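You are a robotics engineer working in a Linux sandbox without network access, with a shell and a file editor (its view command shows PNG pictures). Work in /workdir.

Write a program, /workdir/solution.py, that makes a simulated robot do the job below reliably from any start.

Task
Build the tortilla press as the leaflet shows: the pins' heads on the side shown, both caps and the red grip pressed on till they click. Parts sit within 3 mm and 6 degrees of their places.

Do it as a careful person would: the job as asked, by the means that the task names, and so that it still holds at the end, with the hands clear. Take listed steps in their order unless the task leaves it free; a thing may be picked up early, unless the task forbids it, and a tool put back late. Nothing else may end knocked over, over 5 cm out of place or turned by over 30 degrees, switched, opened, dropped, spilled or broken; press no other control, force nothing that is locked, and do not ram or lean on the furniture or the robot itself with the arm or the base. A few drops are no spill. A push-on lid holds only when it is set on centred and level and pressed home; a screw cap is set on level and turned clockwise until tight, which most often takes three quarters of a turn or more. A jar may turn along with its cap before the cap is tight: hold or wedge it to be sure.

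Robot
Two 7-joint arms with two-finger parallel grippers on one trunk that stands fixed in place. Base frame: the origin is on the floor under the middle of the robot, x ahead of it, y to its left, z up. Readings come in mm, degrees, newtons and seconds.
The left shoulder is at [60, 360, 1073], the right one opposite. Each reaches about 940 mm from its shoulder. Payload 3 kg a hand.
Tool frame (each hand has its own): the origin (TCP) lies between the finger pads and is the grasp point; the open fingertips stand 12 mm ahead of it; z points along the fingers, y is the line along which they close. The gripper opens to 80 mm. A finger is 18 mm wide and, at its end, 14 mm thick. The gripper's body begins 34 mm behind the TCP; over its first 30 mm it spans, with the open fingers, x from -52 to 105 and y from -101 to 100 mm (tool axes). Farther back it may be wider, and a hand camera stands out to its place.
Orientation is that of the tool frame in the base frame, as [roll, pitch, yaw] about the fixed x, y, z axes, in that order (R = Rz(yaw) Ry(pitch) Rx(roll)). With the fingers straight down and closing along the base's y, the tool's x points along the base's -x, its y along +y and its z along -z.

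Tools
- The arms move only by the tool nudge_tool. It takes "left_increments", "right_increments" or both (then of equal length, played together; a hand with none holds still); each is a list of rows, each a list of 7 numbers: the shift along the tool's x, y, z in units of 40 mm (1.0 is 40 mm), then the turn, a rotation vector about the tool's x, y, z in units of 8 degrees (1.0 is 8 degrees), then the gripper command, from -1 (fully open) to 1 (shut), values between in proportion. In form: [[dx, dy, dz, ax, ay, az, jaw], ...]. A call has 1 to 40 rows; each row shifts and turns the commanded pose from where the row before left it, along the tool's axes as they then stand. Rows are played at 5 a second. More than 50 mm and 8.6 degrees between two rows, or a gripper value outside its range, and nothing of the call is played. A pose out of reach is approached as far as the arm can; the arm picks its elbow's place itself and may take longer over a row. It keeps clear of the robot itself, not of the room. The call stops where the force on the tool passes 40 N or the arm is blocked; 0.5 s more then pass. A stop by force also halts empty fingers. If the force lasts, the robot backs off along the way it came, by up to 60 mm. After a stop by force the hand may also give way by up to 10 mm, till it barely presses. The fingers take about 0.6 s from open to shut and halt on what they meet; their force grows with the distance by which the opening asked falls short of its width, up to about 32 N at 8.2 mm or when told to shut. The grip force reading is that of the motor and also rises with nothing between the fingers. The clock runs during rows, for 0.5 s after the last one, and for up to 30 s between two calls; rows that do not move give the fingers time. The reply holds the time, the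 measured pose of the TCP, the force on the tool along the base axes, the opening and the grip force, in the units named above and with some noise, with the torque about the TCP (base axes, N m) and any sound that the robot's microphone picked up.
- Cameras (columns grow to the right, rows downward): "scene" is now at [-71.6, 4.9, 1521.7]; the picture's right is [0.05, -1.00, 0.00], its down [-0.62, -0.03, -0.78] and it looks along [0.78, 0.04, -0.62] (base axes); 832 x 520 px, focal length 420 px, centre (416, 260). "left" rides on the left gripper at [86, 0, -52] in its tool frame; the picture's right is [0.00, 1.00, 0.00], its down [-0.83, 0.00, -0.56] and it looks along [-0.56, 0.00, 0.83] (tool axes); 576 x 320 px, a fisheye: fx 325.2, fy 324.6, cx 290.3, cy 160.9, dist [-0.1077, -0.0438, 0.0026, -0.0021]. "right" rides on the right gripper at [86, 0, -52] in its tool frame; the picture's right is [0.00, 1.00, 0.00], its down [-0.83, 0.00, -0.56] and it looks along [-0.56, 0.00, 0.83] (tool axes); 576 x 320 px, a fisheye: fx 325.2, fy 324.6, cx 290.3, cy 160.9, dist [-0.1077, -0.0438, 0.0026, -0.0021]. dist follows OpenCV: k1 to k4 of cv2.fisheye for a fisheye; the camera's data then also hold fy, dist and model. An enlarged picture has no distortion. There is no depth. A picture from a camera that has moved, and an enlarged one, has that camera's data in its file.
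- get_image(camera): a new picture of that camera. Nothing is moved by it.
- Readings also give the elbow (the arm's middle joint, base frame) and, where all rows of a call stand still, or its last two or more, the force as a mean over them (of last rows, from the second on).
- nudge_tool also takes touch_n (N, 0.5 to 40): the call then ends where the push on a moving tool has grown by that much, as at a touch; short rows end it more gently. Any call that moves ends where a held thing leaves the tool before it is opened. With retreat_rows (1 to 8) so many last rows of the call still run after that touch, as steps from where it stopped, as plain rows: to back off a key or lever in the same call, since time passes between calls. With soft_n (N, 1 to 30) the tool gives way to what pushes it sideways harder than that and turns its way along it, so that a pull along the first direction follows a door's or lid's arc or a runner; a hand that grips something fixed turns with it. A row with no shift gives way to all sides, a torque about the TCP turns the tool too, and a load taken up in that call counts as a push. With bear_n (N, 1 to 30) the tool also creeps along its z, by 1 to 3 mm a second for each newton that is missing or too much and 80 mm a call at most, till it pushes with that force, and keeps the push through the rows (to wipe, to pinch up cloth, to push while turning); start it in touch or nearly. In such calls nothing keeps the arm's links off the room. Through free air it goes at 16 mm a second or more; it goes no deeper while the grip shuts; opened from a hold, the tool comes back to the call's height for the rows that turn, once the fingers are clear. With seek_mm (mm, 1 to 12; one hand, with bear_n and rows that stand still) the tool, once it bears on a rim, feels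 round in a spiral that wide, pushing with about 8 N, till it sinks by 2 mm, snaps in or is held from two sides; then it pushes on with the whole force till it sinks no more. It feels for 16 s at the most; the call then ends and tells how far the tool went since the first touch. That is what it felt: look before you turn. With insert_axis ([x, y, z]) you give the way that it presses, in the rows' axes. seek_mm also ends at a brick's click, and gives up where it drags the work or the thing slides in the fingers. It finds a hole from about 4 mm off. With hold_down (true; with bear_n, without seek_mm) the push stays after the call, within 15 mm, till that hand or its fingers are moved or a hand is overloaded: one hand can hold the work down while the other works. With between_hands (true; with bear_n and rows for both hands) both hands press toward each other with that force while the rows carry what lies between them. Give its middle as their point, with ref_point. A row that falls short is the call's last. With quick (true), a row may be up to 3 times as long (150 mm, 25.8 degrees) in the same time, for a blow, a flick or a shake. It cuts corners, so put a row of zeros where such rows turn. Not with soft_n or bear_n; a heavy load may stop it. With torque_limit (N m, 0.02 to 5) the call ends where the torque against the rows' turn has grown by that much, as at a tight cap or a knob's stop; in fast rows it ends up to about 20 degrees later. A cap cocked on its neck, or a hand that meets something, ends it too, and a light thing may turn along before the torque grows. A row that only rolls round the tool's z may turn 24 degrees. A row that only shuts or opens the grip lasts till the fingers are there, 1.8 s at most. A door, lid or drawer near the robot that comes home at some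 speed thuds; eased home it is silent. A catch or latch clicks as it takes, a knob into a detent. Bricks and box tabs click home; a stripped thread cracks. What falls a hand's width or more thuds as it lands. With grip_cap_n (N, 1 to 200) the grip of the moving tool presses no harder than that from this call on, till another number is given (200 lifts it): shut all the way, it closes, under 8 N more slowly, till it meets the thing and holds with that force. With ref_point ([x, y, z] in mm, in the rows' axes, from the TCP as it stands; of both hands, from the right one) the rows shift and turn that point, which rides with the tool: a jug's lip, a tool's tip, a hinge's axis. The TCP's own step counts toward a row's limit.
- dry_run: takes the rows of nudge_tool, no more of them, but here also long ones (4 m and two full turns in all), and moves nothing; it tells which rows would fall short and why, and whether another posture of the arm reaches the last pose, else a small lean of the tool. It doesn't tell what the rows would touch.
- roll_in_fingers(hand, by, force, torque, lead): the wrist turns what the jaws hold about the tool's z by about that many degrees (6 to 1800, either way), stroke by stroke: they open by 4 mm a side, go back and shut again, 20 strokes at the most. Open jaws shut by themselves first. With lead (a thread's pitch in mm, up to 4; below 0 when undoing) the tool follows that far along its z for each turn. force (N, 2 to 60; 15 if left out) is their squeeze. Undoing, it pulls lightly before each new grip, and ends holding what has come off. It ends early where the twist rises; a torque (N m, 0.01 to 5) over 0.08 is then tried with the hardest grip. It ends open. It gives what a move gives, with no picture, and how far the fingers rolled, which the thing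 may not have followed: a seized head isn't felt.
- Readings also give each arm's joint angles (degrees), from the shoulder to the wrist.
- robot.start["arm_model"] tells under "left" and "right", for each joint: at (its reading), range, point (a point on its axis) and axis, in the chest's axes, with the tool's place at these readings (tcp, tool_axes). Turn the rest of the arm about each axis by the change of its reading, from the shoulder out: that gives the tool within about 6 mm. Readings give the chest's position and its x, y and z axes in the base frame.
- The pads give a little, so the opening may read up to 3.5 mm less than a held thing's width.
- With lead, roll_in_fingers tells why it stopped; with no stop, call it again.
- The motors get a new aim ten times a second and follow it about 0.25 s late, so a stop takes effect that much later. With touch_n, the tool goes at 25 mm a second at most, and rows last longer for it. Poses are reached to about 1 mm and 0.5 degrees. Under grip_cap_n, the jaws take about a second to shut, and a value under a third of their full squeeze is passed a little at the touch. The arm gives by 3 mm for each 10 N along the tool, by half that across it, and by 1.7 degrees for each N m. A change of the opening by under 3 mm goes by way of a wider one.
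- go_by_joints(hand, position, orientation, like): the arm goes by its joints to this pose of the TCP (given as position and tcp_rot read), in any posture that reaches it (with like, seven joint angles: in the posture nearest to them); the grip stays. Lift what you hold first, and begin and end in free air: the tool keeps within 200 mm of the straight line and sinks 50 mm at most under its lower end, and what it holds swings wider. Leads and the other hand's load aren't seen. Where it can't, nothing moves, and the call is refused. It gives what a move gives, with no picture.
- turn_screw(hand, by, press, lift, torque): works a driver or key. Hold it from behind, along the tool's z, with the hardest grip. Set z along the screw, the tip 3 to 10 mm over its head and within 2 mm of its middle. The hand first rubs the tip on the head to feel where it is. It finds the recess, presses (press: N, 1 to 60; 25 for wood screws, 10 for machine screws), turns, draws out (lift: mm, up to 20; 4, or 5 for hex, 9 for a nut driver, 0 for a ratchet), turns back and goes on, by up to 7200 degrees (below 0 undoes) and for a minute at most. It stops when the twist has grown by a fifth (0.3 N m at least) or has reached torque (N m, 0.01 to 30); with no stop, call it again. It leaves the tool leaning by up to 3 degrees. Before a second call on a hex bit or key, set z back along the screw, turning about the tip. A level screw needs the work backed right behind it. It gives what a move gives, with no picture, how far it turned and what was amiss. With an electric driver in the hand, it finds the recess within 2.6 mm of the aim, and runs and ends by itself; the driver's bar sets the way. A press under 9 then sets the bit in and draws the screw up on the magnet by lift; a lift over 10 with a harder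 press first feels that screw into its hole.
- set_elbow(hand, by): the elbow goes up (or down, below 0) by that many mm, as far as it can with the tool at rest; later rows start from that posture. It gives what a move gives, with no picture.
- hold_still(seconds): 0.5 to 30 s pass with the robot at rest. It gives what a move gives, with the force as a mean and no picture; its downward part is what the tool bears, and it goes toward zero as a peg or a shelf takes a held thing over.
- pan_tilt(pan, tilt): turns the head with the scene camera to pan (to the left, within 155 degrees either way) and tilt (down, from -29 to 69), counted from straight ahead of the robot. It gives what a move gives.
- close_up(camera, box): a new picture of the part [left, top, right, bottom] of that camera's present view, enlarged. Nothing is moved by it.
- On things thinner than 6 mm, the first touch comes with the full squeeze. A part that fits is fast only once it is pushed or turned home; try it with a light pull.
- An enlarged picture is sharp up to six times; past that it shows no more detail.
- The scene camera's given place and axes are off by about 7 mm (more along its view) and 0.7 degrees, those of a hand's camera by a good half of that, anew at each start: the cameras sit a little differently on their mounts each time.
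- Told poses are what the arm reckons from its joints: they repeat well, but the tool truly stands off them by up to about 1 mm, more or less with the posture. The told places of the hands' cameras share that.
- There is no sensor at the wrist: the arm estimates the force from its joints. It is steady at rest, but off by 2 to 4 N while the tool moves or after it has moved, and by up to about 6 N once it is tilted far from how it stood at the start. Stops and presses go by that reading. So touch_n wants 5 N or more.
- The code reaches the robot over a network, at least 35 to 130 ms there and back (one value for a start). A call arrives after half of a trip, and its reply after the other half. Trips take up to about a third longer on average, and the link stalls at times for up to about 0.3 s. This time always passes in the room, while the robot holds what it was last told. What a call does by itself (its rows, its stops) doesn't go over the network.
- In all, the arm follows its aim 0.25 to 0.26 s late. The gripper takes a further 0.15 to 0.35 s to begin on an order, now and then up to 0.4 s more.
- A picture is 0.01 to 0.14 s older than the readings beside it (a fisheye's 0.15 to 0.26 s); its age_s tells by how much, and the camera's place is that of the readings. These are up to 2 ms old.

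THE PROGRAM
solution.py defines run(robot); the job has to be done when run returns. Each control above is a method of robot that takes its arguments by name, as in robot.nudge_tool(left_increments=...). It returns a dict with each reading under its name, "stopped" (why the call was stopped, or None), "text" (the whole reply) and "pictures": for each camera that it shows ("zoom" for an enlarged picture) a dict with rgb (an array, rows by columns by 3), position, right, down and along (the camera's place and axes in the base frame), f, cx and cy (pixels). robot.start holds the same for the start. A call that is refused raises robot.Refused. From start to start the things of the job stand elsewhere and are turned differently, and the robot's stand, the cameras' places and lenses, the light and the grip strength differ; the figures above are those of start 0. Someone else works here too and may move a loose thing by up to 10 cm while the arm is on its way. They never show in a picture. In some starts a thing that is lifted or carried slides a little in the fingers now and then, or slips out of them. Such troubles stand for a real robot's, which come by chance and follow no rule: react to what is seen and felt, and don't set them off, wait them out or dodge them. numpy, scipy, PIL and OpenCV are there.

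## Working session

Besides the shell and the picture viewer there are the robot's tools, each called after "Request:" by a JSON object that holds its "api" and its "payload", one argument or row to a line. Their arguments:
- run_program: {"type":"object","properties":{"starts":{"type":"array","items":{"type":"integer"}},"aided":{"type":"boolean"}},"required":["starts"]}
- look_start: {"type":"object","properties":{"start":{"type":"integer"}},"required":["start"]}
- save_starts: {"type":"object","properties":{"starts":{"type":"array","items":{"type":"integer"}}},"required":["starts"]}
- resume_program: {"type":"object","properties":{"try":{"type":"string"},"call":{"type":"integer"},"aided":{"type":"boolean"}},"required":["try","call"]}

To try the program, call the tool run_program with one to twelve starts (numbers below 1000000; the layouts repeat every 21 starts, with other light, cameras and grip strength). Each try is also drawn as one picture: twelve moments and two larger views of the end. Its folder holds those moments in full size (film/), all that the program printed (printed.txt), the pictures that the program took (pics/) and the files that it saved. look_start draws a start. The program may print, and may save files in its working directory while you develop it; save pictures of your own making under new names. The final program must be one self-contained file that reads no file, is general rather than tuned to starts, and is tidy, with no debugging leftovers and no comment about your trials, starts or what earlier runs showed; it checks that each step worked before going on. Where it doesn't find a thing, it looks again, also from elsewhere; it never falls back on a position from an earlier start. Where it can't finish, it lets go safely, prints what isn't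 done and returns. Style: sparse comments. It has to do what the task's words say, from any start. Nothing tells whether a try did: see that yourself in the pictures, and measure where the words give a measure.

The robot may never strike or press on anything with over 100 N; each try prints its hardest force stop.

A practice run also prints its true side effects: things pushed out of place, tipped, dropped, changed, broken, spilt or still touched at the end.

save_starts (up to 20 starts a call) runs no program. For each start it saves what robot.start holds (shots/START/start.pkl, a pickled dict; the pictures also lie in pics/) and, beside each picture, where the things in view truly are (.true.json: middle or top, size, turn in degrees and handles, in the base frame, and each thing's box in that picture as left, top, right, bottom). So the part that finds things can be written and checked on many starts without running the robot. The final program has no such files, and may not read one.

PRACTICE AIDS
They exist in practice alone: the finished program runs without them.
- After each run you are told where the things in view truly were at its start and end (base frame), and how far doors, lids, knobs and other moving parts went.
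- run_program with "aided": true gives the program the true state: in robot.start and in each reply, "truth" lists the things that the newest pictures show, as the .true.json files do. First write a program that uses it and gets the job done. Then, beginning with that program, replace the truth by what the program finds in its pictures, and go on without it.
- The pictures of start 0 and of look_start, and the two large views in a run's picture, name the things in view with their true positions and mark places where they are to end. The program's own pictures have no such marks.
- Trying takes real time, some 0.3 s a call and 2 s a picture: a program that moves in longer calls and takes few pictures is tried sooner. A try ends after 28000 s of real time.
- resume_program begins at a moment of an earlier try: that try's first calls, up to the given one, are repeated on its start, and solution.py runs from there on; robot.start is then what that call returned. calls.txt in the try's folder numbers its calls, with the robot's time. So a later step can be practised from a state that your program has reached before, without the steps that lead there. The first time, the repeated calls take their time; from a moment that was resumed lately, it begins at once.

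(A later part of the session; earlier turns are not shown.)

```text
The low pin is 0.7 mm and 0.7 degrees from its place.
The low cap is 0.7 mm and 0.4 degrees from its place.
The block is 0.8 mm and 1.3 degrees from its place.
The lever is 0.8 mm and 0.8 degrees from its place.
The high pin is 1.0 mm and 0.8 degrees from its place.
The high cap is 1.8 mm and 0.2 degrees from its place.
The grip is 1.5 mm and 1.2 degrees from its place.
[429 713s] free_hands
The press is built.
...................................................................................................
...................................................................................................
...................................................................................................
...................................................................................................
...................................................................................................
...................................................................................................
...................................................................................................
...................................................................................................
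...................................................................................................
...................................................................................................
...................................................................................................
...................................................................................................
...................................................................................................
...................................................................................................
...................................................................................................

[430 718s] END 8 [(44, 'the base met something'), (65, 'the base met something'), (86, 'the base met something'), (107, 'the base met something')] cpu 31

start 36: the program ran to its end; ended at 589 s after 325 calls; force stops 0; side effects: none; picture: runs/022_start36/film.png
truly, at the start (base frame, mm): press base middle [755.0, 22.0, 970.0], turned 5.0 degrees; top plate middle [644.0, 267.0, 940.0], turned -69.0 degrees; pressure block middle [664.0, 503.0, 930.0], turned -172.0 degrees; press lever middle [759.0, -127.0, 926.0], turned 179.0 degrees; pivot pin middle [720.0, -308.0, 930.0], turned 102.0 degrees; pivot pin middle [774.0, -296.0, 930.0], turned 102.0 degrees; lever grip middle [617.0, -197.0, 929.0], turned 165.0 degrees; pin cap middle [621.0, -260.0, 924.0], turned -35.0 degrees; pin cap middle [573.0, -279.0, 924.0], turned -6.0 degrees; pin rest middle [750.0, -315.0, 923.0], turned -78.0 degrees
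truly, at the end (base frame, mm): press base middle [647.0, 58.0, 970.0], turned -3.0 degrees; top plate middle [629.0, 59.0, 973.0], turned -4.0 degrees; pressure block middle [700.0, 54.0, 983.0], turned -4.0 degrees; press lever middle [637.0, 59.0, 1009.0], turned 1.0 degrees; pivot pin middle [752.0, 49.0, 1008.0], turned -3.0 degrees; pivot pin middle [538.0, 61.0, 977.0], turned -3.0 degrees; lever grip middle [495.0, 67.0, 1009.0], turned -12.0 degrees; pin cap middle [541.0, 107.0, 977.0], turned -4.0 degrees; pin cap middle [755.0, 95.0, 1008.0], turned -3.0 degrees
truly, parts that move: wrap drawer slides from 0 (shut) to 357 (open) mm: 0 at the start, 0 to 0 on the way, 0 at the end; baking tool drawer slides from 0 (shut) to 357 (open) mm: 0 at the start, 0 to 0 on the way, 0 at the end
lt 0
[324 584s] measure cap high cap
[324 584s]   fit refit cap [322] 0.75 moved [1.  0.5 0.1] [-0.3  1.2 -0.1]
[324 584s]    error high cap True [ 1.3 -0.3 -0.5] 0.5413486486667328 err [ 1.  -0.4  1.2] yaw -1 tilt 90 | base err [ 0.  -0.4  2.1] yaw -0 tilt 0
[324 584s] measure grip grip
[324 584s]   fit refit grip [322] 0.93 moved [1.5 0.1 0.6] [-0.2 -0.5 -0.1]
[324 584s]    error grip True [1.5 0.2 0.5] 0.6347449351951345 err [ 1.6 -0.3  1.1] yaw 9 tilt 90 | base err [ 0.  -0.4  2.1] yaw -0 tilt 0
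The plate is 1.2 mm and 0.5 degrees from its place.
The low pin is 1.0 mm and 0.9 degrees from its place.
The low cap is 1.5 mm and 0.4 degrees from its place.
The block is 0.5 mm and 0.4 degrees from its place.
The lever is 2.0 mm and 0.5 degrees from its place.
The high pin is 1.0 mm and 0.2 degrees from its place.
The high cap is 1.4 mm and 0.5 degrees from its place.
The grip is 1.6 mm and 0.6 degrees from its place.
[324 584s] free_hands
The press is built.
...................................................................................................
...................................................................................................
...................................................................................................
...................................................................................................
...................................................................................................
...................................................................................................
...................................................................................................
...................................................................................................
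...................................................................................................
...................................................................................................
...................................................................................................
...................................................................................................
...................................................................................................
...................................................................................................
...................................................................................................

[325 589s] END 8 [] cpu 24

start 37: the program ran to its end; ended at 758 s after 412 calls; force stops 0; side effects: none; picture: runs/022_start37/film.png
truly, at the start (base frame, mm): press base middle [841.0, -30.0, 970.0], turned 2.0 degrees; top plate middle [615.0, 301.0, 940.0], turned -50.0 degrees; pressure block middle [554.0, 102.0, 930.0], turned -108.0 degrees; press lever middle [769.0, -169.0, 926.0], turned 178.0 degrees; pivot pin middle [790.0, -332.0, 930.0], turned 92.0 degrees; pivot pin middle [846.0, -331.0, 930.0], turned 92.0 degrees; lever grip middle [708.0, -234.0, 929.0], turned -167.0 degrees; pin cap middle [585.0, -290.0, 924.0], turned -28.0 degrees; pin cap middle [635.0, -344.0, 924.0], turned 16.0 degrees; pin rest middle [818.0, -345.0, 923.0], turned -88.0 degrees
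truly, at the end (base frame, mm): press base middle [642.0, 13.0, 970.0], turned 3.0 degrees; top plate middle [625.0, 12.0, 973.0], turned 3.0 degrees; pressure block middle [696.0, 16.0, 983.0], turned 3.0 degrees; press lever middle [633.0, 13.0, 1009.0], turned 7.0 degrees; pivot pin middle [748.0, 15.0, 1008.0], turned 3.0 degrees; pivot pin middle [535.0, 4.0, 977.0], turned 3.0 degrees; lever grip middle [491.0, 5.0, 1009.0], turned -53.0 degrees; pin cap middle [532.0, 50.0, 977.0], turned 3.0 degrees; pin cap middle [746.0, 62.0, 1008.0], turned -177.0 degrees
truly, parts that move: wrap drawer slides from 0 (shut) to 357 (open) mm: 0 at the start, 0 to 0 on the way, 0 at the end; baking tool drawer slides from 0 (shut) to 357 (open) mm: 0 at the start, 0 to 0 on the way, 0 at the end
ees from its place.
The block is 0.7 mm and 1.3 degrees from its place.
The lever is 1.2 mm and 0.8 degrees from its place.
The high pin is 0.5 mm and 0.4 degrees from its place.
The high cap is 2.2 mm and 0.5 degrees from its place.
The grip is 0.7 mm and 1.4 degrees from its place.
[411 753s] free_hands
The press is built.
...................................................................................................
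...................................................................................................
...................................................................................................
...................................................................................................
...................................................................................................
...................................................................................................
...................................................................................................
...................................................................................................
...................................................................................................
...................................................................................................
...................................................................................................
...................................................................................................
...................................................................................................
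...................................................................................................
...................................................................................................

[412 758s] END 8 [(34, 'the plate is not where it was'), (107, 'the right hand did not get to its place (stopped in row 18 (right hand): the held thing left the tool; the commanded pose is now the measured one)'), (107, 'the cap has slipped out of the hand'), (247, 'the right hand did not get to its place (stopped in row 25 (right hand): the held thing left the tool; the commanded pose is now the measured one)'), (247, 'the pin has slipped out of the hand'), (272, 'the right hand did not get to its place (stopped in row 8 (right hand): the held thing left the tool; the commanded pose is now the measured one)'), (272, 'the pin has slipped out of the hand')] cpu 44

start 40: the program ran to its end; ended at 681 s after 360 calls; force stops 0; side effects: none; picture: runs/022_start40/film.png
truly, at the start (base frame, mm): press base middle [768.0, 24.0, 970.0], turned 3.0 degrees; top plate middle [643.0, 291.0, 940.0], turned -89.0 degrees; pressure block middle [641.0, 529.0, 930.0], turned -176.0 degrees; press lever middle [714.0, -117.0, 926.0], turned 175.0 degrees; pivot pin middle [830.0, -299.0, 930.0], turned 98.0 degrees; pivot pin middle [885.0, -291.0, 930.0], turned 98.0 degrees; lever grip middle [707.0, -221.0, 929.0], turned 155.0 degrees; pin cap middle [542.0, -250.0, 924.0], turned 34.0 degrees; pin cap middle [619.0, -282.0, 924.0], turned -12.0 degrees; tortilla press leaflet middle [857.0, 382.0, 1048.0], turned -88.0 degrees; pin rest middle [860.0, -308.0, 923.0], turned -82.0 degrees
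truly, at the end (base frame, mm): press base middle [646.0, 75.0, 970.0], turned -1.0 degrees; top plate middle [630.0, 75.0, 973.0], turned -1.0 degrees; pressure block middle [701.0, 73.0, 983.0], turned 179.0 degrees; press lever middle [636.0, 74.0, 1009.0], turned -1.0 degrees; pivot pin middle [538.0, 73.0, 977.0], turned -1.0 degrees; pivot pin middle [752.0, 70.0, 1008.0], turned -1.0 degrees; lever grip middle [494.0, 76.0, 1009.0], turned 31.0 degrees; pin cap middle [538.0, 119.0, 977.0], turned -1.0 degrees; pin cap middle [752.0, 116.0, 1008.0], turned -1.0 degrees
truly, parts that move: wrap drawer slides from 0 (shut) to 357 (open) mm: 0 at the start, 0 to 0 on the way, 0 at the end; baking tool drawer slides from 0 (shut) to 357 (open) mm: 0 at the start, 0 to 0 on the way, 0 at the end
 tilt 0
[359 677s] measure cap high cap
[359 677s]   fit refit cap [357] 0.97 moved [2.4 0.3 0.1] [  0.2 -10.4  -0.5]
[359 677s]    error high cap True [1.9 0.5 0.4] 0.3873601112680207 err [1.7 0.9 1.3] yaw -0 tilt 90 | base err [-0.1 -0.4  1.2] yaw 0 tilt 0
[359 677s] measure grip grip
[359 677s]   fit refit grip [357] 0.94 moved [1.1 0.5 0.5] [ 0.3 -0.9  0.1]
[359 677s]    error grip True [ 0.8 -0.7  0.4] 1.1959723079259559 err [0.5 0.  0.4] yaw -31 tilt 90 | base err [-0.1 -0.4  1.2] yaw 0 tilt 0
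The plate is 1.8 mm and 0.4 degrees from its place.
The low pin is 1.0 mm and 0.8 degrees from its place.
The low cap is 1.0 mm and 0.7 degrees from its place.
The block is 1.6 mm and 0.6 degrees from its place.
The lever is 0.9 mm and 0.6 degrees from its place.
The high pin is 1.3 mm and 0.3 degrees from its place.
The high cap is 2.0 mm and 0.4 degrees from its place.
The grip is 1.2 mm and 1.2 degrees from its place.
[359 677s] free_hands
The press is built.
...................................................................................................
...................................................................................................
...................................................................................................
...................................................................................................
...................................................................................................
...................................................................................................
...................................................................................................
...................................................................................................
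...................................................................................................
...................................................................................................
...................................................................................................
...................................................................................................
...................................................................................................
...................................................................................................
...................................................................................................

[360 681s] END 8 [] cpu 31
```

```bash
cd /workdir && ls && wc -l src/*.py && cat src/a_shapes.py
```

```text
build.py
cache
cal.py
ck.py
d1.py
dbg.py
dev.cfg
dev.py
e1.py
e2.py
e3.py
ed.py
fake.py
fk.sh
h1.py
ik1.py
ik2.py
ik3.py
k1.py
lg.sh
lib0.py
m1.pkl
m1.py
m2.pkl
m2.py
m3.pkl
m3.py
meas.py
mont.py
pics
prof.py
runs
shots
solution.py
src
src_v1
src_v2
src_v3
src_v4
start0
sv.py
t1.py
t2.py
t3.py
t4.py
tile.py
vf.py
w1.py
  298 src/a_shapes.py
  206 src/b_vision.py
  183 src/c_room.py
  273 src/d_arm.py
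  364 src/e_plan.py
  567 src/f_job.py
 1891 total
"""Builds the tortilla press. Lengths are in mm, angles in degrees, poses are 4 x 4 matrices."""
import contextlib
import itertools

import cv2
import numpy as np
from numpy.linalg import inv, norm
from scipy.spatial.transform import Rotation

X, Y, Z = np.eye(3)


class Setback(Exception):
    """A step did not work out; it may be tried again."""


# ---------------------------------------------------------------- geometry

def rot(vector):
    return Rotation.from_rotvec(np.array(vector, float), degrees=True).as_matrix()


def turn_of(R):
    return Rotation.from_matrix(R[:3, :3]).as_rotvec(degrees=True)


def frame(p=(0, 0, 0), R=np.eye(3)):
    T = np.eye(4)
    T[:3, :3], T[:3, 3] = R, p
    return T


def level(x, y, z, yaw=0):
    return frame((x, y, z), rot(Z * yaw))


def shifted(T, by):
    return frame(T[:3, 3] + by, T[:3, :3])


def turned(T, vector, pivot=None):
    pivot = T[:3, 3] if pivot is None else pivot
    R = rot(vector)
    return frame(pivot + R @ (T[:3, 3] - pivot), R @ T[:3, :3])


def apply(T, points):
    return np.asarray(points) @ T[:3, :3].T + T[:3, 3]


def unit(v):
    return v / np.maximum(norm(v, axis=-1, keepdims=True), 1e-9)


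def yaw_of(T):
    return np.degrees(np.arctan2(T[1, 0], T[0, 0]))


def wrap(angle, period=360):
    return (angle + period / 2) % period - period / 2


def swing(a, b):
    """The shortest turn that takes direction a to direction b."""
    axis = np.cross(a, b)
    return unit(axis) * np.degrees(np.arctan2(norm(axis), a @ b))


def apart(A, B):
    return norm(A[:3, 3] - B[:3, 3]), norm(turn_of(inv(A) @ B))


def grid(*axes):
    return np.stack(np.meshgrid(*axes, indexing='ij'), -1).reshape(-1, len(axes))


def spread(reach, step):
    n = int(np.ceil(reach / step))
    return np.arange(-n, n + 1) * step


def cube(middle, half):
    return middle + grid(*[[-half, half]] * 3)


def thinned(array, most):
    return array[np.linspace(0, len(array) - 1, min(most, len(array))).astype(int)]


# ---------------------------------------------------------------- shapes of the parts

def arc(u, v, radius, start, end, n):
    a = np.radians(np.linspace(start, end, n))
    return np.c_[u + radius * np.cos(a), v + radius * np.sin(a)]


def polygon(n, flats, phase):
    return arc(0, 0, flats / 2 / np.cos(np.pi / n), phase, phase + 360, n + 1)[:-1]


def disc(diameter, u=0, v=0):
    return arc(u, v, diameter / 2, 0, 360, 25)[:-1]


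def rect(u0, u1, v0, v1):
    return np.array([[u0, v0], [u1, v0], [u1, v1], [u0, v1]], float)


def rounded(u0, u1, v0, v1, r):
    corners = rect(u0 + r, u1 - r, v0 + r, v1 - r)
    return np.vstack([arc(u, v, r, 180 + 90 * i, 270 + 90 * i, 4) for i, (u, v) in enumerate(corners)])


def lift(profile, axis, w):
    return np.insert(profile, axis, w, axis=1)


class Solid:
    """A convex profile drawn out along an axis, with bevelled ends."""

    def __init__(self, profile, axis, lo, hi, colour=None, bevels=(0, 0)):
        mid, half = (profile.max(0) + profile.min(0)) / 2, np.ptp(profile, axis=0) / 2
        layers = [(lo, bevels[0]), (lo + bevels[0], 0), (hi - bevels[1], 0), (hi, bevels[1])]
        rings = np.array([lift(mid + (profile - mid) * (1 - b / half), axis, w) for w, b in dict.fromkeys(layers)])
        ahead = np.roll(rings, -1, 1)
        sides = unit(np.cross(ahead[:-1] - rings[:-1], rings[1:] - rings[:-1]))
        sides *= np.sign(((rings[:-1] - rings.mean((0, 1))) * sides).sum(-1))[..., None]
        end = lift(0 * profile, axis, 1)[None]
        faces = np.concatenate([-end, sides, end])
        around = np.stack([rings, ahead, faces[:-1], faces[1:]], 2)
        along = np.stack([rings[:-1], rings[1:], sides, np.roll(sides, 1, 1)], 2)
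        self.edges = np.concatenate([around, along]).reshape(-1, 4, 3)
        self.normals = np.vstack([sides.reshape(-1, 3), -end[0, 0], end[0, 0]])
        self.offsets = np.r_[(sides * rings[:-1]).sum(-1).ravel(), -lo, hi]
        self.lo, self.hi = rings.min((0, 1)), rings.max((0, 1))
        self.colour = colour

    def distance(self, points):
        outside = norm(np.maximum(np.maximum(self.lo - points, points - self.hi), 0), axis=1)
        near = outside < 25
        outside[near] = np.maximum(np.where(outside[near] > 0, outside[near], -np.inf),
                                   (points[near] @ self.normals.T - self.offsets).max(1))
        return outside

    def blocks(self, points, rays):
        hit = norm(np.cross((self.lo + self.hi) / 2 - points, rays), axis=1) < norm(self.hi - self.lo) / 2
        rate = rays[hit] @ self.normals.T
        t = (self.offsets - 0.15 - points[hit] @ self.normals.T) / np.where(abs(rate) < 1e-9, 1e-9, rate)
        hit[hit] = np.maximum(np.where(rate < 0, t, 0).max(1), 0) < np.where(rate >= 0, t, 1e9).min(1)
        return hit


def mark(a, b, normal):
    """Lines drawn on a face."""
    a, b, normal = np.broadcast_arrays(np.atleast_2d(a), b, normal)
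    return np.stack([a, b, normal, normal], 1).astype(float)


def hole(diameter, u, v, axis, w, side):
    ring = lift(disc(diameter, u, v), axis, w)
    return mark(ring, np.roll(ring, -1, 0), np.eye(3)[axis] * side)


def groove(profile, x):
    ring = lift(profile, 0, x)
    ahead = np.roll(ring, -1, 0)
    return mark(ring, ahead, unit((ring + ahead) * [0, 1, 1]))


class Shape:
    """Solids and marks, with points on their edges and inside them for matching pictures."""

    def __init__(self, solids, marks=(), step=2.0, height=0.0, period=None, outline=True):
        self.solids, self.height, self.period = solids, height, period
        features = [s.edges for s in solids if outline] + list(marks)
        edges = np.concatenate(features)
        counts = np.maximum(1, np.round(norm(edges[:, 1] - edges[:, 0], axis=1) / step)).astype(int)
        a, b, self.face1, self.face2 = np.repeat(edges, counts, 0).transpose(1, 0, 2)
        self.points = a + (b - a) * np.concatenate([(np.arange(n) + 0.5) / n for n in counts])[:, None]
        self.tangents = unit(b - a)
        self.feature = np.repeat(np.repeat(np.arange(len(features)), list(map(len, features))), counts)
        self.drawn = self.feature >= len(features) - len(marks)
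        self.sharp = (self.face1 * self.face2).sum(1) < 0.87
        self.lo, self.hi = np.min([s.lo for s in solids], 0), np.max([s.hi for s in solids], 0)
        self.centre, self.radius = (self.lo + self.hi) / 2, norm(self.hi - self.lo) / 2
        self.corners = grid(*zip(self.lo, self.hi))
        self.skin = thinned(self.points[~self.drawn], 400)
        self.inner = {}
        for colour in sorted({s.colour for s in solids} - {None}):
            own = [s for s in solids if s.colour == colour]
            cloud = np.vstack([s.lo + (s.hi - s.lo) * grid(*[np.linspace(0.1, 0.9, 5)] * 3) for s in own])
            self.inner[colour] = thinned(cloud[np.min([s.distance(cloud) for s in own], 0) < -0.5], 97)

    def distance(self, points):
        return np.min([s.distance(points) for s in self.solids], 0)


def base_shape():
    solids = [Solid(rounded(-126, 126, -85, 85, 2.3), 2, 2.4, 32.5, 'brown', (1.8, 1.8)),
              Solid(rect(118, 122, 30, 93.9), 1, -17, 17, 'brown')]
    marks = []
    for (x, top, z), y in itertools.product([(-109.2, 78.7, 62.6), (105.2, 110, 94)], (-25.05, 25.05)):
        profile = np.vstack([[[x - 17, 30], [x + 17, 30]], arc(x + 7, top - 10, 10, 0, 90, 7),
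                             arc(x - 7, top - 10, 10, 90, 180, 7)])
        solids.append(Solid(profile, 1, y - 8.05, y + 8.05, 'brown', (1, 1)))
        for side in (-1, 1):
            marks.append(hole(11.2, x, z, 1, y + 8.05 * side, side))
    return Shape(solids, marks)


def plate_shape():
    arm = np.vstack([[[35.2, 20], [35.2, 41.9]], arc(-92.65, 30.95, 10.95, 90, 270, 13)])
    return Shape([Solid(rounded(-72.8, 103.6, -85, 85, 6), 2, 0, 20, 'brown', (1.4, 1.4)),
                  Solid(arm, 1, -16, 16, 'beech', (0.5, 0.5)),
                  Solid(disc(16, -53.3), 2, 40, 50, None, (0, 0.5))]
                 + [Solid(disc(8, 71.7, y), 2, 19, 32.1, 'beech', (0, 0.5)) for y in (-15, 15)],
                 [hole(11.1, -91.3, 30.3, 1, 16 * side, side) for side in (-1, 1)])


def block_shape():
    return Shape([Solid(rect(-20, 20, -28, 28), 2, -15, 15, 'teal', (1, 1))],
                 [hole(10.9, 0, y, 2, 15 * side, side) for y in (-15, 15) for side in (-1, 1)], 1.2, 15)


def lever_shape():
    bar = np.vstack([[[-99, 11], [-99, -11]], arc(116, 0, 11, -90, 90, 13)])
    return Shape([Solid(bar, 1, -16, 16, 'beech', (0.95, 0.95)), Solid(disc(9.8), 0, -127, -98, None, (0.9, 0))],
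                 [hole(11.1, 116, 0, 1, 16 * side, side) for side in (-1, 1)], 2, 11)


def socket_shape(profile, length, colour, bore, band):
    return Shape([Solid(profile, 0, -length / 2, length / 2, colour, (0.8, 0.8))],
                 [hole(bore + 1.6, 0, 0, 0, length / 2, 1), groove(profile, band)],
                 1, profile[:, 1].max(), 360 / len(profile))


def pin_solids(y=0, z=0):
    return [Solid(polygon(6, 19, 0) + [y, z], 0, -48.5, -30.4, 'steel', (1, 1)),
            Solid(disc(8, y, z), 0, -31.5, 47.8, 'steel', (0, 1.1))]


def rest_solids():
    return [Solid(rect(x0, x1, -60, 60), 2, z0, z1, 'beech')
            for x0, x1, z0, z1 in [(-49.5, 24, 0, 4.5), (-15.8, -7.8, 4, 16.7), (16.2, 24, 4, 16.7)]]


def leaflet_shape():
    def on_face(y, z):
        return [z * 148 / 265 - 0.1, y, z]
    face = unit(np.array([-265, 0, 148.0]))
    lines = [mark(on_face(-201, z), on_face(202, z), face) for z in (8, 85, 162, 238)]
    lines += [mark(on_face(y, 85), on_face(y, 238), face) for y in (-201, -100, 0.5, 101, 202)]
    return Shape([Solid(np.array([[0, 0], [193, 0], [148, 265.0]]), 1, -210, 210)], lines, 5)


def finger_shape(width):
    """Both fingers in the tool frame; the marks are the sharp edges of their pads."""
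    solids, marks = [], []
    for side in (-1, 1):
        def at(x, y, z):
            return [x, side * (width / 2 + y), z]
        tip, shank = rect(0, 14.6, -6.3, 10.5), np.array([[8.3, -6.3], [16, -6.3], [27, -21], [27, -34], [14, -34]])
        solids += [Solid((p + [width / 2, 0]) * [side, 1], 0, -x, x) for p, x in ((tip, 9), (shank, 10))]
        marks += [mark(a, b, X) for a, b in [
            (at(8.8, 9.3, -5.3), at(8.8, 9.3, 6)), (at(8.8, 2, 8.9), at(8.8, 12, 8.9)),
            (at(8.8, 2, -6.3), at(8.8, 8, -6.3)), (at(-8.7, 1, -6.3), at(-8.7, 7.3, -6.3)),
            (at(7.8, 8.3, -6.3), at(-7.7, 8.3, -6.3))]]
    return Shape(solids, marks, 0.5, outline=False)


SHAPES = {
    'base': base_shape(), 'plate': plate_shape(), 'block': block_shape(), 'lever': lever_shape(),
    'grip': socket_shape(polygon(8, 28, 22.5), 85, 'red', 10.9, 12.5),
    'cap': socket_shape(polygon(6, 19, 0), 20, 'brass', 8.8, -4),
    'pin': Shape(pin_solids(), (), 1, 9.5, 60), 'leaflet': leaflet_shape(), 'rest': Shape(rest_solids()),
    'full rest': Shape(rest_solids() + pin_solids(-28, 14.7) + pin_solids(28, 14.7)),
}


class Thing:
    """A part or a piece of the room. It lies loose, or goes along with its carrier: a hand or the base."""

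    def __init__(self, kind):
        self.kind, self.shape = kind, SHAPES[kind]
        self.carrier = self.local = None

    @property
    def pose(self):
        return self.local if self.carrier is None else self.carrier.pose @ self.local

    @pose.setter
    def pose(self, T):
        self.local = T if self.carrier is None else inv(self.carrier.pose) @ T

    def attach(self, carrier):
        T = self.pose
        self.carrier = carrier
        self.pose = T
```

```bash
cd /workdir && cat src/e_plan.py
```

```text
# ---------------------------------------------------------------- choosing grasps and ways

# Where a part may be held: the point, the axis that the fingers close along (None: any across a round part),
# the width, and how far ahead of the TCP the point may lie.
DEEP, ANY, TIPS = (2, 3.5, 5, 6.5), (2, 4, 6.5, 9, 11), (6, 7, 8)
SHAFT = 8
HOLDS = {
    'plate': [((7, 0, 30.5), Y, 32, DEEP)],
    'block': [((0, 0, 0), Y, 56, ANY), ((0, 0, 0), X, 40, ANY), ((0, 0, 0), Z, 30, ANY)],
    'lever': [((-5, 0, 0), Y, 32, ANY), ((-35, 0, 0), Y, 32, ANY), ((30, 0, 0), Y, 32, ANY), ((0, 0, 0), Z, 22, ANY)],
    'grip': [((-5, 0, 0), None, 28, DEEP)],
    'cap': [((-3, 0, 0), None, 22, DEEP)],
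    'pin': [((-42, 0, 0), None, 22, DEEP), ((4, 0, 0), None, SHAFT, TIPS), ((37, 0, 0), None, SHAFT, TIPS)],
    'rest': [((4, y, 13), X, 40, ANY) for y in (-51, 51)],
}
# In the leaflet's order: where each part belongs on the base, the way that it goes in, and from how far.
SEATS = {
    'plate': (frame((-17.9, 0, 32.6)), -Z, 86),
    'low pin': (level(-109.2, -2.7, 62.6, 90), Y, 84),
    'low cap': (level(-109.2, 43.6, 62.3, -90), -Y, 18),
    'block': (frame((53.8, 0, 67.8)), -Z, 20),
    'lever': (frame((-10.8, 0, 94)), -Z, 34),
    'high pin': (level(105.2, -2.7, 94, 90), Y, 84),
    'high cap': (level(105.2, 43.6, 93.7, -90), -Y, 18),
    'grip': (frame((-152.3, 0, 94)), X, 35),
}
UNDER = {'block': 'plate', 'grip': 'lever'}
AIM_OFF = {'plate': 0.5, 'lever': -2}
TILTS = (0, 6, -6, 12, -12, 18, -18, 25, 33, 42)
BERTH, LONG_TURN = 140, 40
BASE_PLAY = (1.5, 1.5, 0.6, 0.1, 0.1, 0.3)
FLIPS = {'block': [rot(Z * 180), rot(X * 180), rot(Y * 180)], 'lever': [rot(X * 180)]}


def backed(T, distance):
    return T @ frame((0, 0, -distance))


class Grasp:
    def __init__(self, tool, thing, width):
        self.tool, self.width = tool, width
        self.held = inv(tool) @ thing.pose
        self.opening = min(width + (11 if thing.kind == 'pin' else 16), 80)
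        self.back = 140 if thing.shape.radius > 100 else 75


class Planner:
    def __init__(self, room):
        self.room, self.bend = room, 50

    def gap(self, points, ignore=()):
        """The least room left between padded points and the counter, the walls and the things."""
        room, p, padding = self.room, points[:, :3], points[:, 3]
        free = np.minimum(np.maximum(p[:, 2] - room.top, room.front - 10 - p[:, 0]), room.front + 495 - p[:, 0])
        free = np.minimum(free, np.maximum(p[:, 1] - (room.right - 52), room.front - 220 - p[:, 0]))
        for thing in room.known(*ignore):
            T = thing.pose
            near = norm(p - apply(T, thing.shape.centre), axis=1) < thing.shape.radius + 40
            if near.any():
                distance = thing.shape.distance(apply(inv(T), p[near])) - (10 if thing is room.leaflet else 0)
                free[near] = np.minimum(free[near], distance)
        return (free - padding).min()

    def hand_gap(self, tool, opening, load=None, ignore=()):
        points = hand_points(opening)
        if load is not None:
            points = np.vstack([points, np.c_[apply(load.local, load.shape.skin), np.zeros(len(load.shape.skin))]])
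        return self.gap(np.c_[apply(tool, points[:, :3]), points[:, 3]], [load, *ignore])

    def link_gap(self, arm, joints):
        """The room that the elbow and the forearm keep from what stands to the right of the counter."""
        balls = arm.links(joints)
        out = balls[:, :2] * [-1, 1] + [self.room.front - 220, 45 - self.room.right]
        return (np.where(out.min(1) > 0, norm(out, axis=1), out.max(1)) - balls[:, 3]).min()

    def postures(self, arm, T):
        """The postures for a pose that keep the arm clear, the one with the highest elbow first."""
        for inward in (0, 15, 30, 45):
            if (joints := arm.posture(T, inward)) is None:
                return
            if self.link_gap(arm, joints) > (18 if arm.load else 25):
                yield joints

    def reaches(self, arm, *poses):
        """Whether the arm gets to these poses. While a grasp is still to be chosen, some reach is kept in reserve."""
        for T in poses:
            if arm.sign * T[1, 3] < arm.sign * PARKING[-arm.sign][1, 3] + 100:
                return False
            joints = next(self.postures(arm, T), None)
            if joints is None or (joints[3] < self.bend and not arm.load):
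                return False
        return True

    def fits(self, arm, tool, openings, ignore=()):
        least = -0.5 if arm.load else 0
        return self.reaches(arm, tool) and all(self.hand_gap(tool, o, ignore=ignore) > least for o in openings)

    def leeways(self, arm, postures):
        """How well postures keep from the furniture and from the ends of the joints' ranges, up to a score of 20."""
        return [min(self.link_gap(arm, joints), 4 * arm.spare(joints), 20) for joints in postures]

    def elbow_swing(self, arm, path, stops, ends):
        """At which stop on a path the arm had best change its posture, and to which; also the leeway that it then has."""
        def free(a, b):
            return all(self.hand_gap(arm.forward(a + s * (b - a))[0], arm.opening, arm.load) > 18 for s in (0.2, 0.5, 0.8))

        ahead = [arm.joints] + arm.track(arm.joints, path)
        before = [20] * (stops[0] + 1) + self.leeways(arm, ahead[stops[0] + 1:])
        awkward = ends and norm(arm.elbow(ahead[-1]) - arm.elbow(ends[0])) > 90
        best, needed = (0, None, min(before)), min(before) + (-1 if awkward else 6)
        for end in ends:
            if needed < 20:
                back = arm.track(end, path[::-1] + [arm.pose])[::-1]
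                after = self.leeways(arm, back)
                for stop in stops:
                    leeway = min(before[:stop + 1] + after[stop:])
                    if leeway > needed and abs(back[stop][2]) < 70 and free(ahead[stop], back[stop]):
                        best, needed = (stop, back[stop], leeway), leeway
        return best

    def viewpoint(self, arm, point, distance):
        for tilt, heading in itertools.product((0, 12, 24), (180, 150, 210, 120, 240)):
            R = pointing(heading, tilt)
            tool = frame(point - R @ apply(MOUNT, Z * distance), R)
            if self.reaches(arm, tool) and self.hand_gap(tool, 80) > 25:
                return tool
        return None

    def grasps(self, thing):
        """Ways to take a thing as it lies, the plainest first; each comes as a list of ever shallower grasps."""
        T, options = thing.pose, []
        liked = {'pin': 12, 'cap': 12}.get(thing.kind, 0)
        for rank, (point, axis, width, rises) in enumerate(HOLDS[thing.kind]):
            if axis is not None:
                closings = [T[:3, :3] @ axis] if abs(T[2, :3] @ axis) < 0.3 else []
            elif abs(T[2, 0]) < 0.5:
                closings = [unit(np.cross(Z, T[:3, 0]))]
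            else:
                closings = [T[:3, :3] @ rot(X * a) @ Z for a in (0, 60, 120)]
            leans = spread(24 if width == SHAFT else 8 if axis is None else 0, 4)
            for closing, side, tilt, lean in itertools.product(closings, (1, -1), TILTS, leans):
                heading = np.degrees(np.arctan2(-side * closing[0], side * closing[1]))
                facing = rot(Z * heading)[:, 0] @ T[:3, 0] > 0
                cost = 10 * rank + abs(tilt - liked) / 3 + abs(lean) + 5 * facing
                options.append((cost, apply(T, point), width, rises, heading, tilt, lean))
        for _, point, width, rises, heading, tilt, lean in sorted(options, key=lambda o: o[0]):
            yield [Grasp(backed(frame(point, pointing(heading, tilt, lean)), rise), thing, width) for rise in rises]

    def grasp(self, arm, thing, usable):
        """The plainest grasp that is free, in reach and good for what comes next."""
        if norm(thing.pose[:3, 3] - arm.hubs[0]) > 950:
            return None
        for depths in self.grasps(thing):
            if usable(depths[-1]) and self.reaches(arm, depths[0].tool, backed(depths[-1].tool, 40)):
                free = (g for g in depths
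                        if all(self.hand_gap(backed(g.tool, d), g.opening) > 0 for d in (0, 12, 30, 60)))
                if grasp := next(filter(usable, itertools.islice(free, 2)), None):
                    return grasp
        return None

    def seating(self, arm, thing, held, width, seat, on=None):
        """The pose of the hand when what it holds is home, or None if it can't bring it there."""
        if width == SHAFT:
            return None
        home, way, distance = SEATS[seat]
        base = self.room.base.pose if on is None else on
        home, way = base @ home, base[:3, :3] @ way
        if thing.shape.period:
            tool = home @ inv(held)
            sideways = np.cross(Z, home[:3, 0])
            away = np.sign(sideways[0]) if thing.kind != 'grip' else 1
            lean = away * np.degrees(np.arctan2(tool[:3, 2] @ sideways, -tool[2, 2]))
            leans = (0, 10, -10) if thing.kind == 'grip' else (8, 16, 24, 32, 0)
            tools = [turned(tool, home[:3, 0] * away * (a - lean), home[:3, 3]) for a in leans]
        else:
            tools = [home @ frame(R=flip) @ inv(held) for flip in [np.eye(3)] + FLIPS.get(thing.kind, [])]
        if thing.kind == 'cap' and (tools[0][:3, 0] @ way > 0 or tools[0][:3, 2] @ way < -0.03):
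            return None
        spare = 3 if thing.kind == 'pin' else 0
        for tool in tools:
            if (tool[2, 2] < -0.5 and self.fits(arm, shifted(tool, -way * spare), (width, width + 9), [thing])
                    and self.fits(arm, shifted(tool, -way * distance), (width,), [thing])):
                return tool
        return None

    def good_for(self, arm, thing, seat):
        """A test whether a grasp lets the hand bring a thing to a seat."""
        answers = {}

        def usable(grasp):
            key = tuple(np.round(grasp.held[:3] * [20, 20, 20, 1]).ravel())
            if key not in answers:
                answers[key] = self.seating(arm, thing, grasp.held, grasp.width, seat) is not None
            return answers[key]
        return usable

    def places(self, thing, near):
        """Free poses for a thing on the counter, those near a point first."""
        room, stance = self.room, stances(thing.kind)[0]
        spots = grid(room.front + np.arange(45, 240, 25), np.arange(-400, 600, 25))
        for x, y in sorted(spots, key=lambda spot: norm(spot - near[:2])):
            for yaw in (0, -45, -90, 45, 90, 135, -135, 180):
                T = level(x, y, room.top, yaw) @ stance
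                points = apply(T, thing.shape.skin)
                if points[:, 0].min() > room.front + 22 and points[:, 1].min() > room.right + 30 and all(
                        t.shape.distance(apply(inv(t.pose), points)).min() > 24 for t in room.known(thing)):
                    yield T

    def setting_down(self, arm, thing, held, width, place):
        """The pose of the hand that leaves a thing in a place, on whichever face is down now; or None."""
        if thing.kind == 'pin':
            place = level(*place[:2, 3], self.room.top + 9.5, yaw_of(place))
        rolls = np.arange(0, 360, 10 if width == SHAFT else thing.shape.period or 360)
        flips = [rot(X * a) for a in rolls] + FLIPS.get(thing.kind, [])
        tools = sorted((place @ frame(R=flip) @ inv(held) for flip in flips), key=lambda T: T[2, 2])
        return next((T for T in tools[:2] if T[2, 2] < -0.8 and self.reaches(arm, backed(T, 50))
                     and self.fits(arm, shifted(T, Z), (width, width + 9), [thing])), None)

    def dropping(self, arm, place):
        """A pose of the hand that brings what it holds, however that lies, close above a place; or None."""
        points = np.vstack([hand_points(arm.width)[:, :3], apply(arm.load.local, arm.load.shape.skin)])
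        for heading in (180, 90, 270, 0):
            R = pointing(heading)
            tool = frame([*(place[:3, 3] - R @ arm.load.local[:3, 3])[:2], self.room.top + 2 - (points @ R[2]).min()], R)
            if self.reaches(arm, tool, backed(tool, 50)) and self.hand_gap(tool, min(80, arm.width + 12), arm.load) > 0:
                return tool
        return None

    def relay(self, giver, taker, thing, usable):
        """A grasp for one hand, and a place to leave the thing in, from where a hand gets a usable grasp."""
        first, home = self.grasp(giver, thing, bool), thing.pose
        thing.pose = stances(thing.kind)[0]
        hopeful = first and any(usable(depths[-1]) for depths in self.grasps(thing))
        thing.pose = home
        if not hopeful:
            return None
        middle = np.array([self.room.front + 70, 250 * giver.sign if giver is taker else 0])
        for place in itertools.islice(self.places(thing, middle), 150):
            if self.setting_down(giver, thing, first.held, first.width, place) is not None:
                thing.pose = place
                second = self.grasp(taker, thing, usable)
                thing.pose = home
                if second:
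                    return place
        return None

    def within_reach(self, arm, T):
        inward = unit((arm.hubs[0] - T[:3, 3]) * [1, 1, 0])
        return next((U for U in (shifted(T, inward * d) for d in range(0, 160, 20))
                     if arm.posture(U) is not None), T)

    def way(self, arm, goal, stride, then):
        """A path to a goal from where the hand can go on to another pose: in two parts, with a posture between them.

        The way to a pose that is near is straight; any other goes up, across and down, as low as is safe.
        """
        start, opening, room = arm.pose, max(arm.opening, arm.asked), self.room
        beyond, ends = arm.leg(goal, then, 25), list(self.postures(arm, then))

        def gaps(path):
            return (self.hand_gap(T, opening, arm.load) for T in thinned(np.array(path), 24))

        def raised(T, height, back, aside):
            back = np.clip(T[0, 3] - room.front - (80 if arm.load else -100), 0, back)
            return self.within_reach(arm, shifted(T, [-back, -arm.sign * aside, max(0, room.top + height - T[2, 3])]))

        at_ends = min(gaps([start, goal]))
        if np.all(np.array(apart(start, goal)) < (130, 20)):
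            path = arm.leg(start, goal, min(stride, 12))
            if all(g > min(at_ends - 1, 8) for g in gaps(arm.leg(start, goal, 6))) \
                    and min(self.leeways(arm, arm.track(arm.joints, path + beyond))) > 0:
                return [], None, path
        for aside, height, back in itertools.product((0, 120), (60, 90, 125, 160, 200, 250), (0, 90)):
            high = [raised(T, height, back, aside) for T in (start, goal)]
            across = arm.leg(*high, stride, ends[0] if ends else None)
            least = min(14, min(gaps(high)) - 1) if height > 160 else 14
            if all(g > least for g in gaps(across)):
                up, down = (arm.leg(a, b, min(stride, 16)) if apart(a, b)[0] > 1 else []
                            for a, b in ((start, high[0]), (high[1], goal)))
                if all(g > min(at_ends, 6 if aside else 0) - 1 for g in gaps([start] + up + down)):
                    path = up + across + down
                    stop, joints, leeway = self.elbow_swing(arm, path + beyond, range(len(up), len(up + across) + 1), ends)
                    if leeway > 4:
                        return path[:stop], joints, path[stop:]
        raise Setback(f'there is no free way for the {arm.side} hand')

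    def slide_gap(self, path):
        """The least room that the base keeps from loose things on its way along these poses."""
        room, least = self.room, np.inf
        slab = room.base.shape.solids[0]
        rim = thinned(slab.edges[:, 0], 16)
        for thing in room.known(room.base):
            for T in path:
                if thing.carrier is None and norm(T[:3, 3] - apply(thing.pose, thing.shape.centre)) < thing.shape.radius + 190:
                    least = min(least, slab.distance(apply(inv(T) @ thing.pose, thing.shape.skin)).min(),
                                thing.shape.distance(apply(inv(thing.pose) @ T, rim)).min())
        return least

    def slides(self, yaw, wanted_y):
        """Free ways to slide the base to the front of the counter and turn it to a yaw, the best first.

        A long turn is a stroke of its own, made on the spot where there is most room for it.
        """
        start = self.room.base.pose
        (x, y, z), now = start[:3, 3], yaw_of(start)
        front, by = self.room.front + BERTH, wrap(yaw - now + 90) - 90
        margin = min(8, self.slide_gap([start]) - 2)

        def line(*stops):
            return [level(*(a[:2] + (b[:2] - a[:2]) * s), z, a[2] + (b[2] - a[2]) * s)
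                    for a, b in zip(np.array(stops), np.array(stops)[1:])
                    for s in np.linspace(0, 1, int(max(norm(b[:2] - a[:2]) / 5, abs(b[2] - a[2]) / 2)) + 2)[1:]]

        def tightness(hub):
            gap = self.slide_gap([level(*hub, z, now + a) for a in np.linspace(0, by, 25)])
            return abs(hub[1] - y) / 50 - min(gap, 20) - 0.8 * hub[0]

        if abs(by) > LONG_TURN:
            hubs = sorted(grid(front + np.array([5, -3]), y + spread(100, 5)), key=tightness)[:8]
            routes = [[(*hub, now + np.sign(by) * LONG_TURN), (*hub, now + by)] for hub in hubs[:3] if norm(hub - (x, y)) < 15]
            routes += [[*via, (*hub, now)] for hub in hubs for via in ([], [(hub[0], y, now)])]
        else:
            ends = sorted(wanted_y + spread(130, 10), key=lambda v: abs(v - wanted_y - 1))
            routes = ([*via, (front, end, now + by)] for end in ends if self.slide_gap([level(front, end, z, yaw)]) > 12
                      for via in ([], [(front, y, now + by)], [(x, end, now + by)]))
        paths = (line((x, y, now), *route) for route in routes)
        return (path for path in paths if self.slide_gap(path[::3]) > margin)

    def base_holds(self, path):
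        """Holds on a pair of posts, each with the opening to ask for and the part of a path that it is good for."""
        base = self.room.base
        turns = np.cumsum(wrap(np.diff([yaw_of(T) for T in [base.pose] + path])))
        pairs = sorted([(-109.2, 0, 64), (105.2, 0, 82)], key=lambda p: apply(base.pose, p)[0])
        pairs += [(40, 0, 97)] * (sum(t.kind == 'pin' and t.carrier is base for t in self.room.things) == 2)
        if abs(turns[-1]) > LONG_TURN:
            # A plain grip slips in a long turn. Set aslant, the fingers take the tall posts like a spanner.
            for heading in (180, 0):
                yield frame((105.2, 0, 82), pointing(heading - 51.5 * np.sign(turns[-1]))), 53, path
        for tilt, point, heading in itertools.product((0, 18), pairs, (180, 0)):
            yield frame(point, pointing(heading, tilt)), 0, path[:(abs(turns) <= LONG_TURN).sum()]

    def drag(self, arms, whole):
        """The hand, hold and opening that take the base farthest along a path, and that part of the path."""
        base, best = self.room.base, (None, None, None, [])
        riders = [base] + [t for t in self.room.things if t.carrier is base]
        arms = sorted(arms, key=lambda a: norm(a.hubs[0] - whole[len(whole) // 2][:3, 3]))
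        for (hold, opening, path), arm in itertools.product(self.base_holds(whole), arms):
            tool = base.pose @ hold
            if len(path) > len(best[3]) and self.fits(arm, tool, [80, 68 if opening else 80]) \
                    and self.fits(arm, backed(tool, 75), [80]):
                count, roll = 0, arm.posture(tool)[6]
                for index in [*range(4, len(path) - 1, 5), len(path) - 1]:
                    tool = path[index] @ hold
                    if not self.fits(arm, tool, [80], riders) or not self.reaches(arm, backed(tool, 50)):
                        break
                    roll, before = arm.posture(tool)[6], roll
                    if abs(roll - before) > 90:
                        break
                    count = index + 1
                if count > len(best[3]):
                    best = arm, hold, opening, path[:count]
        return best
```

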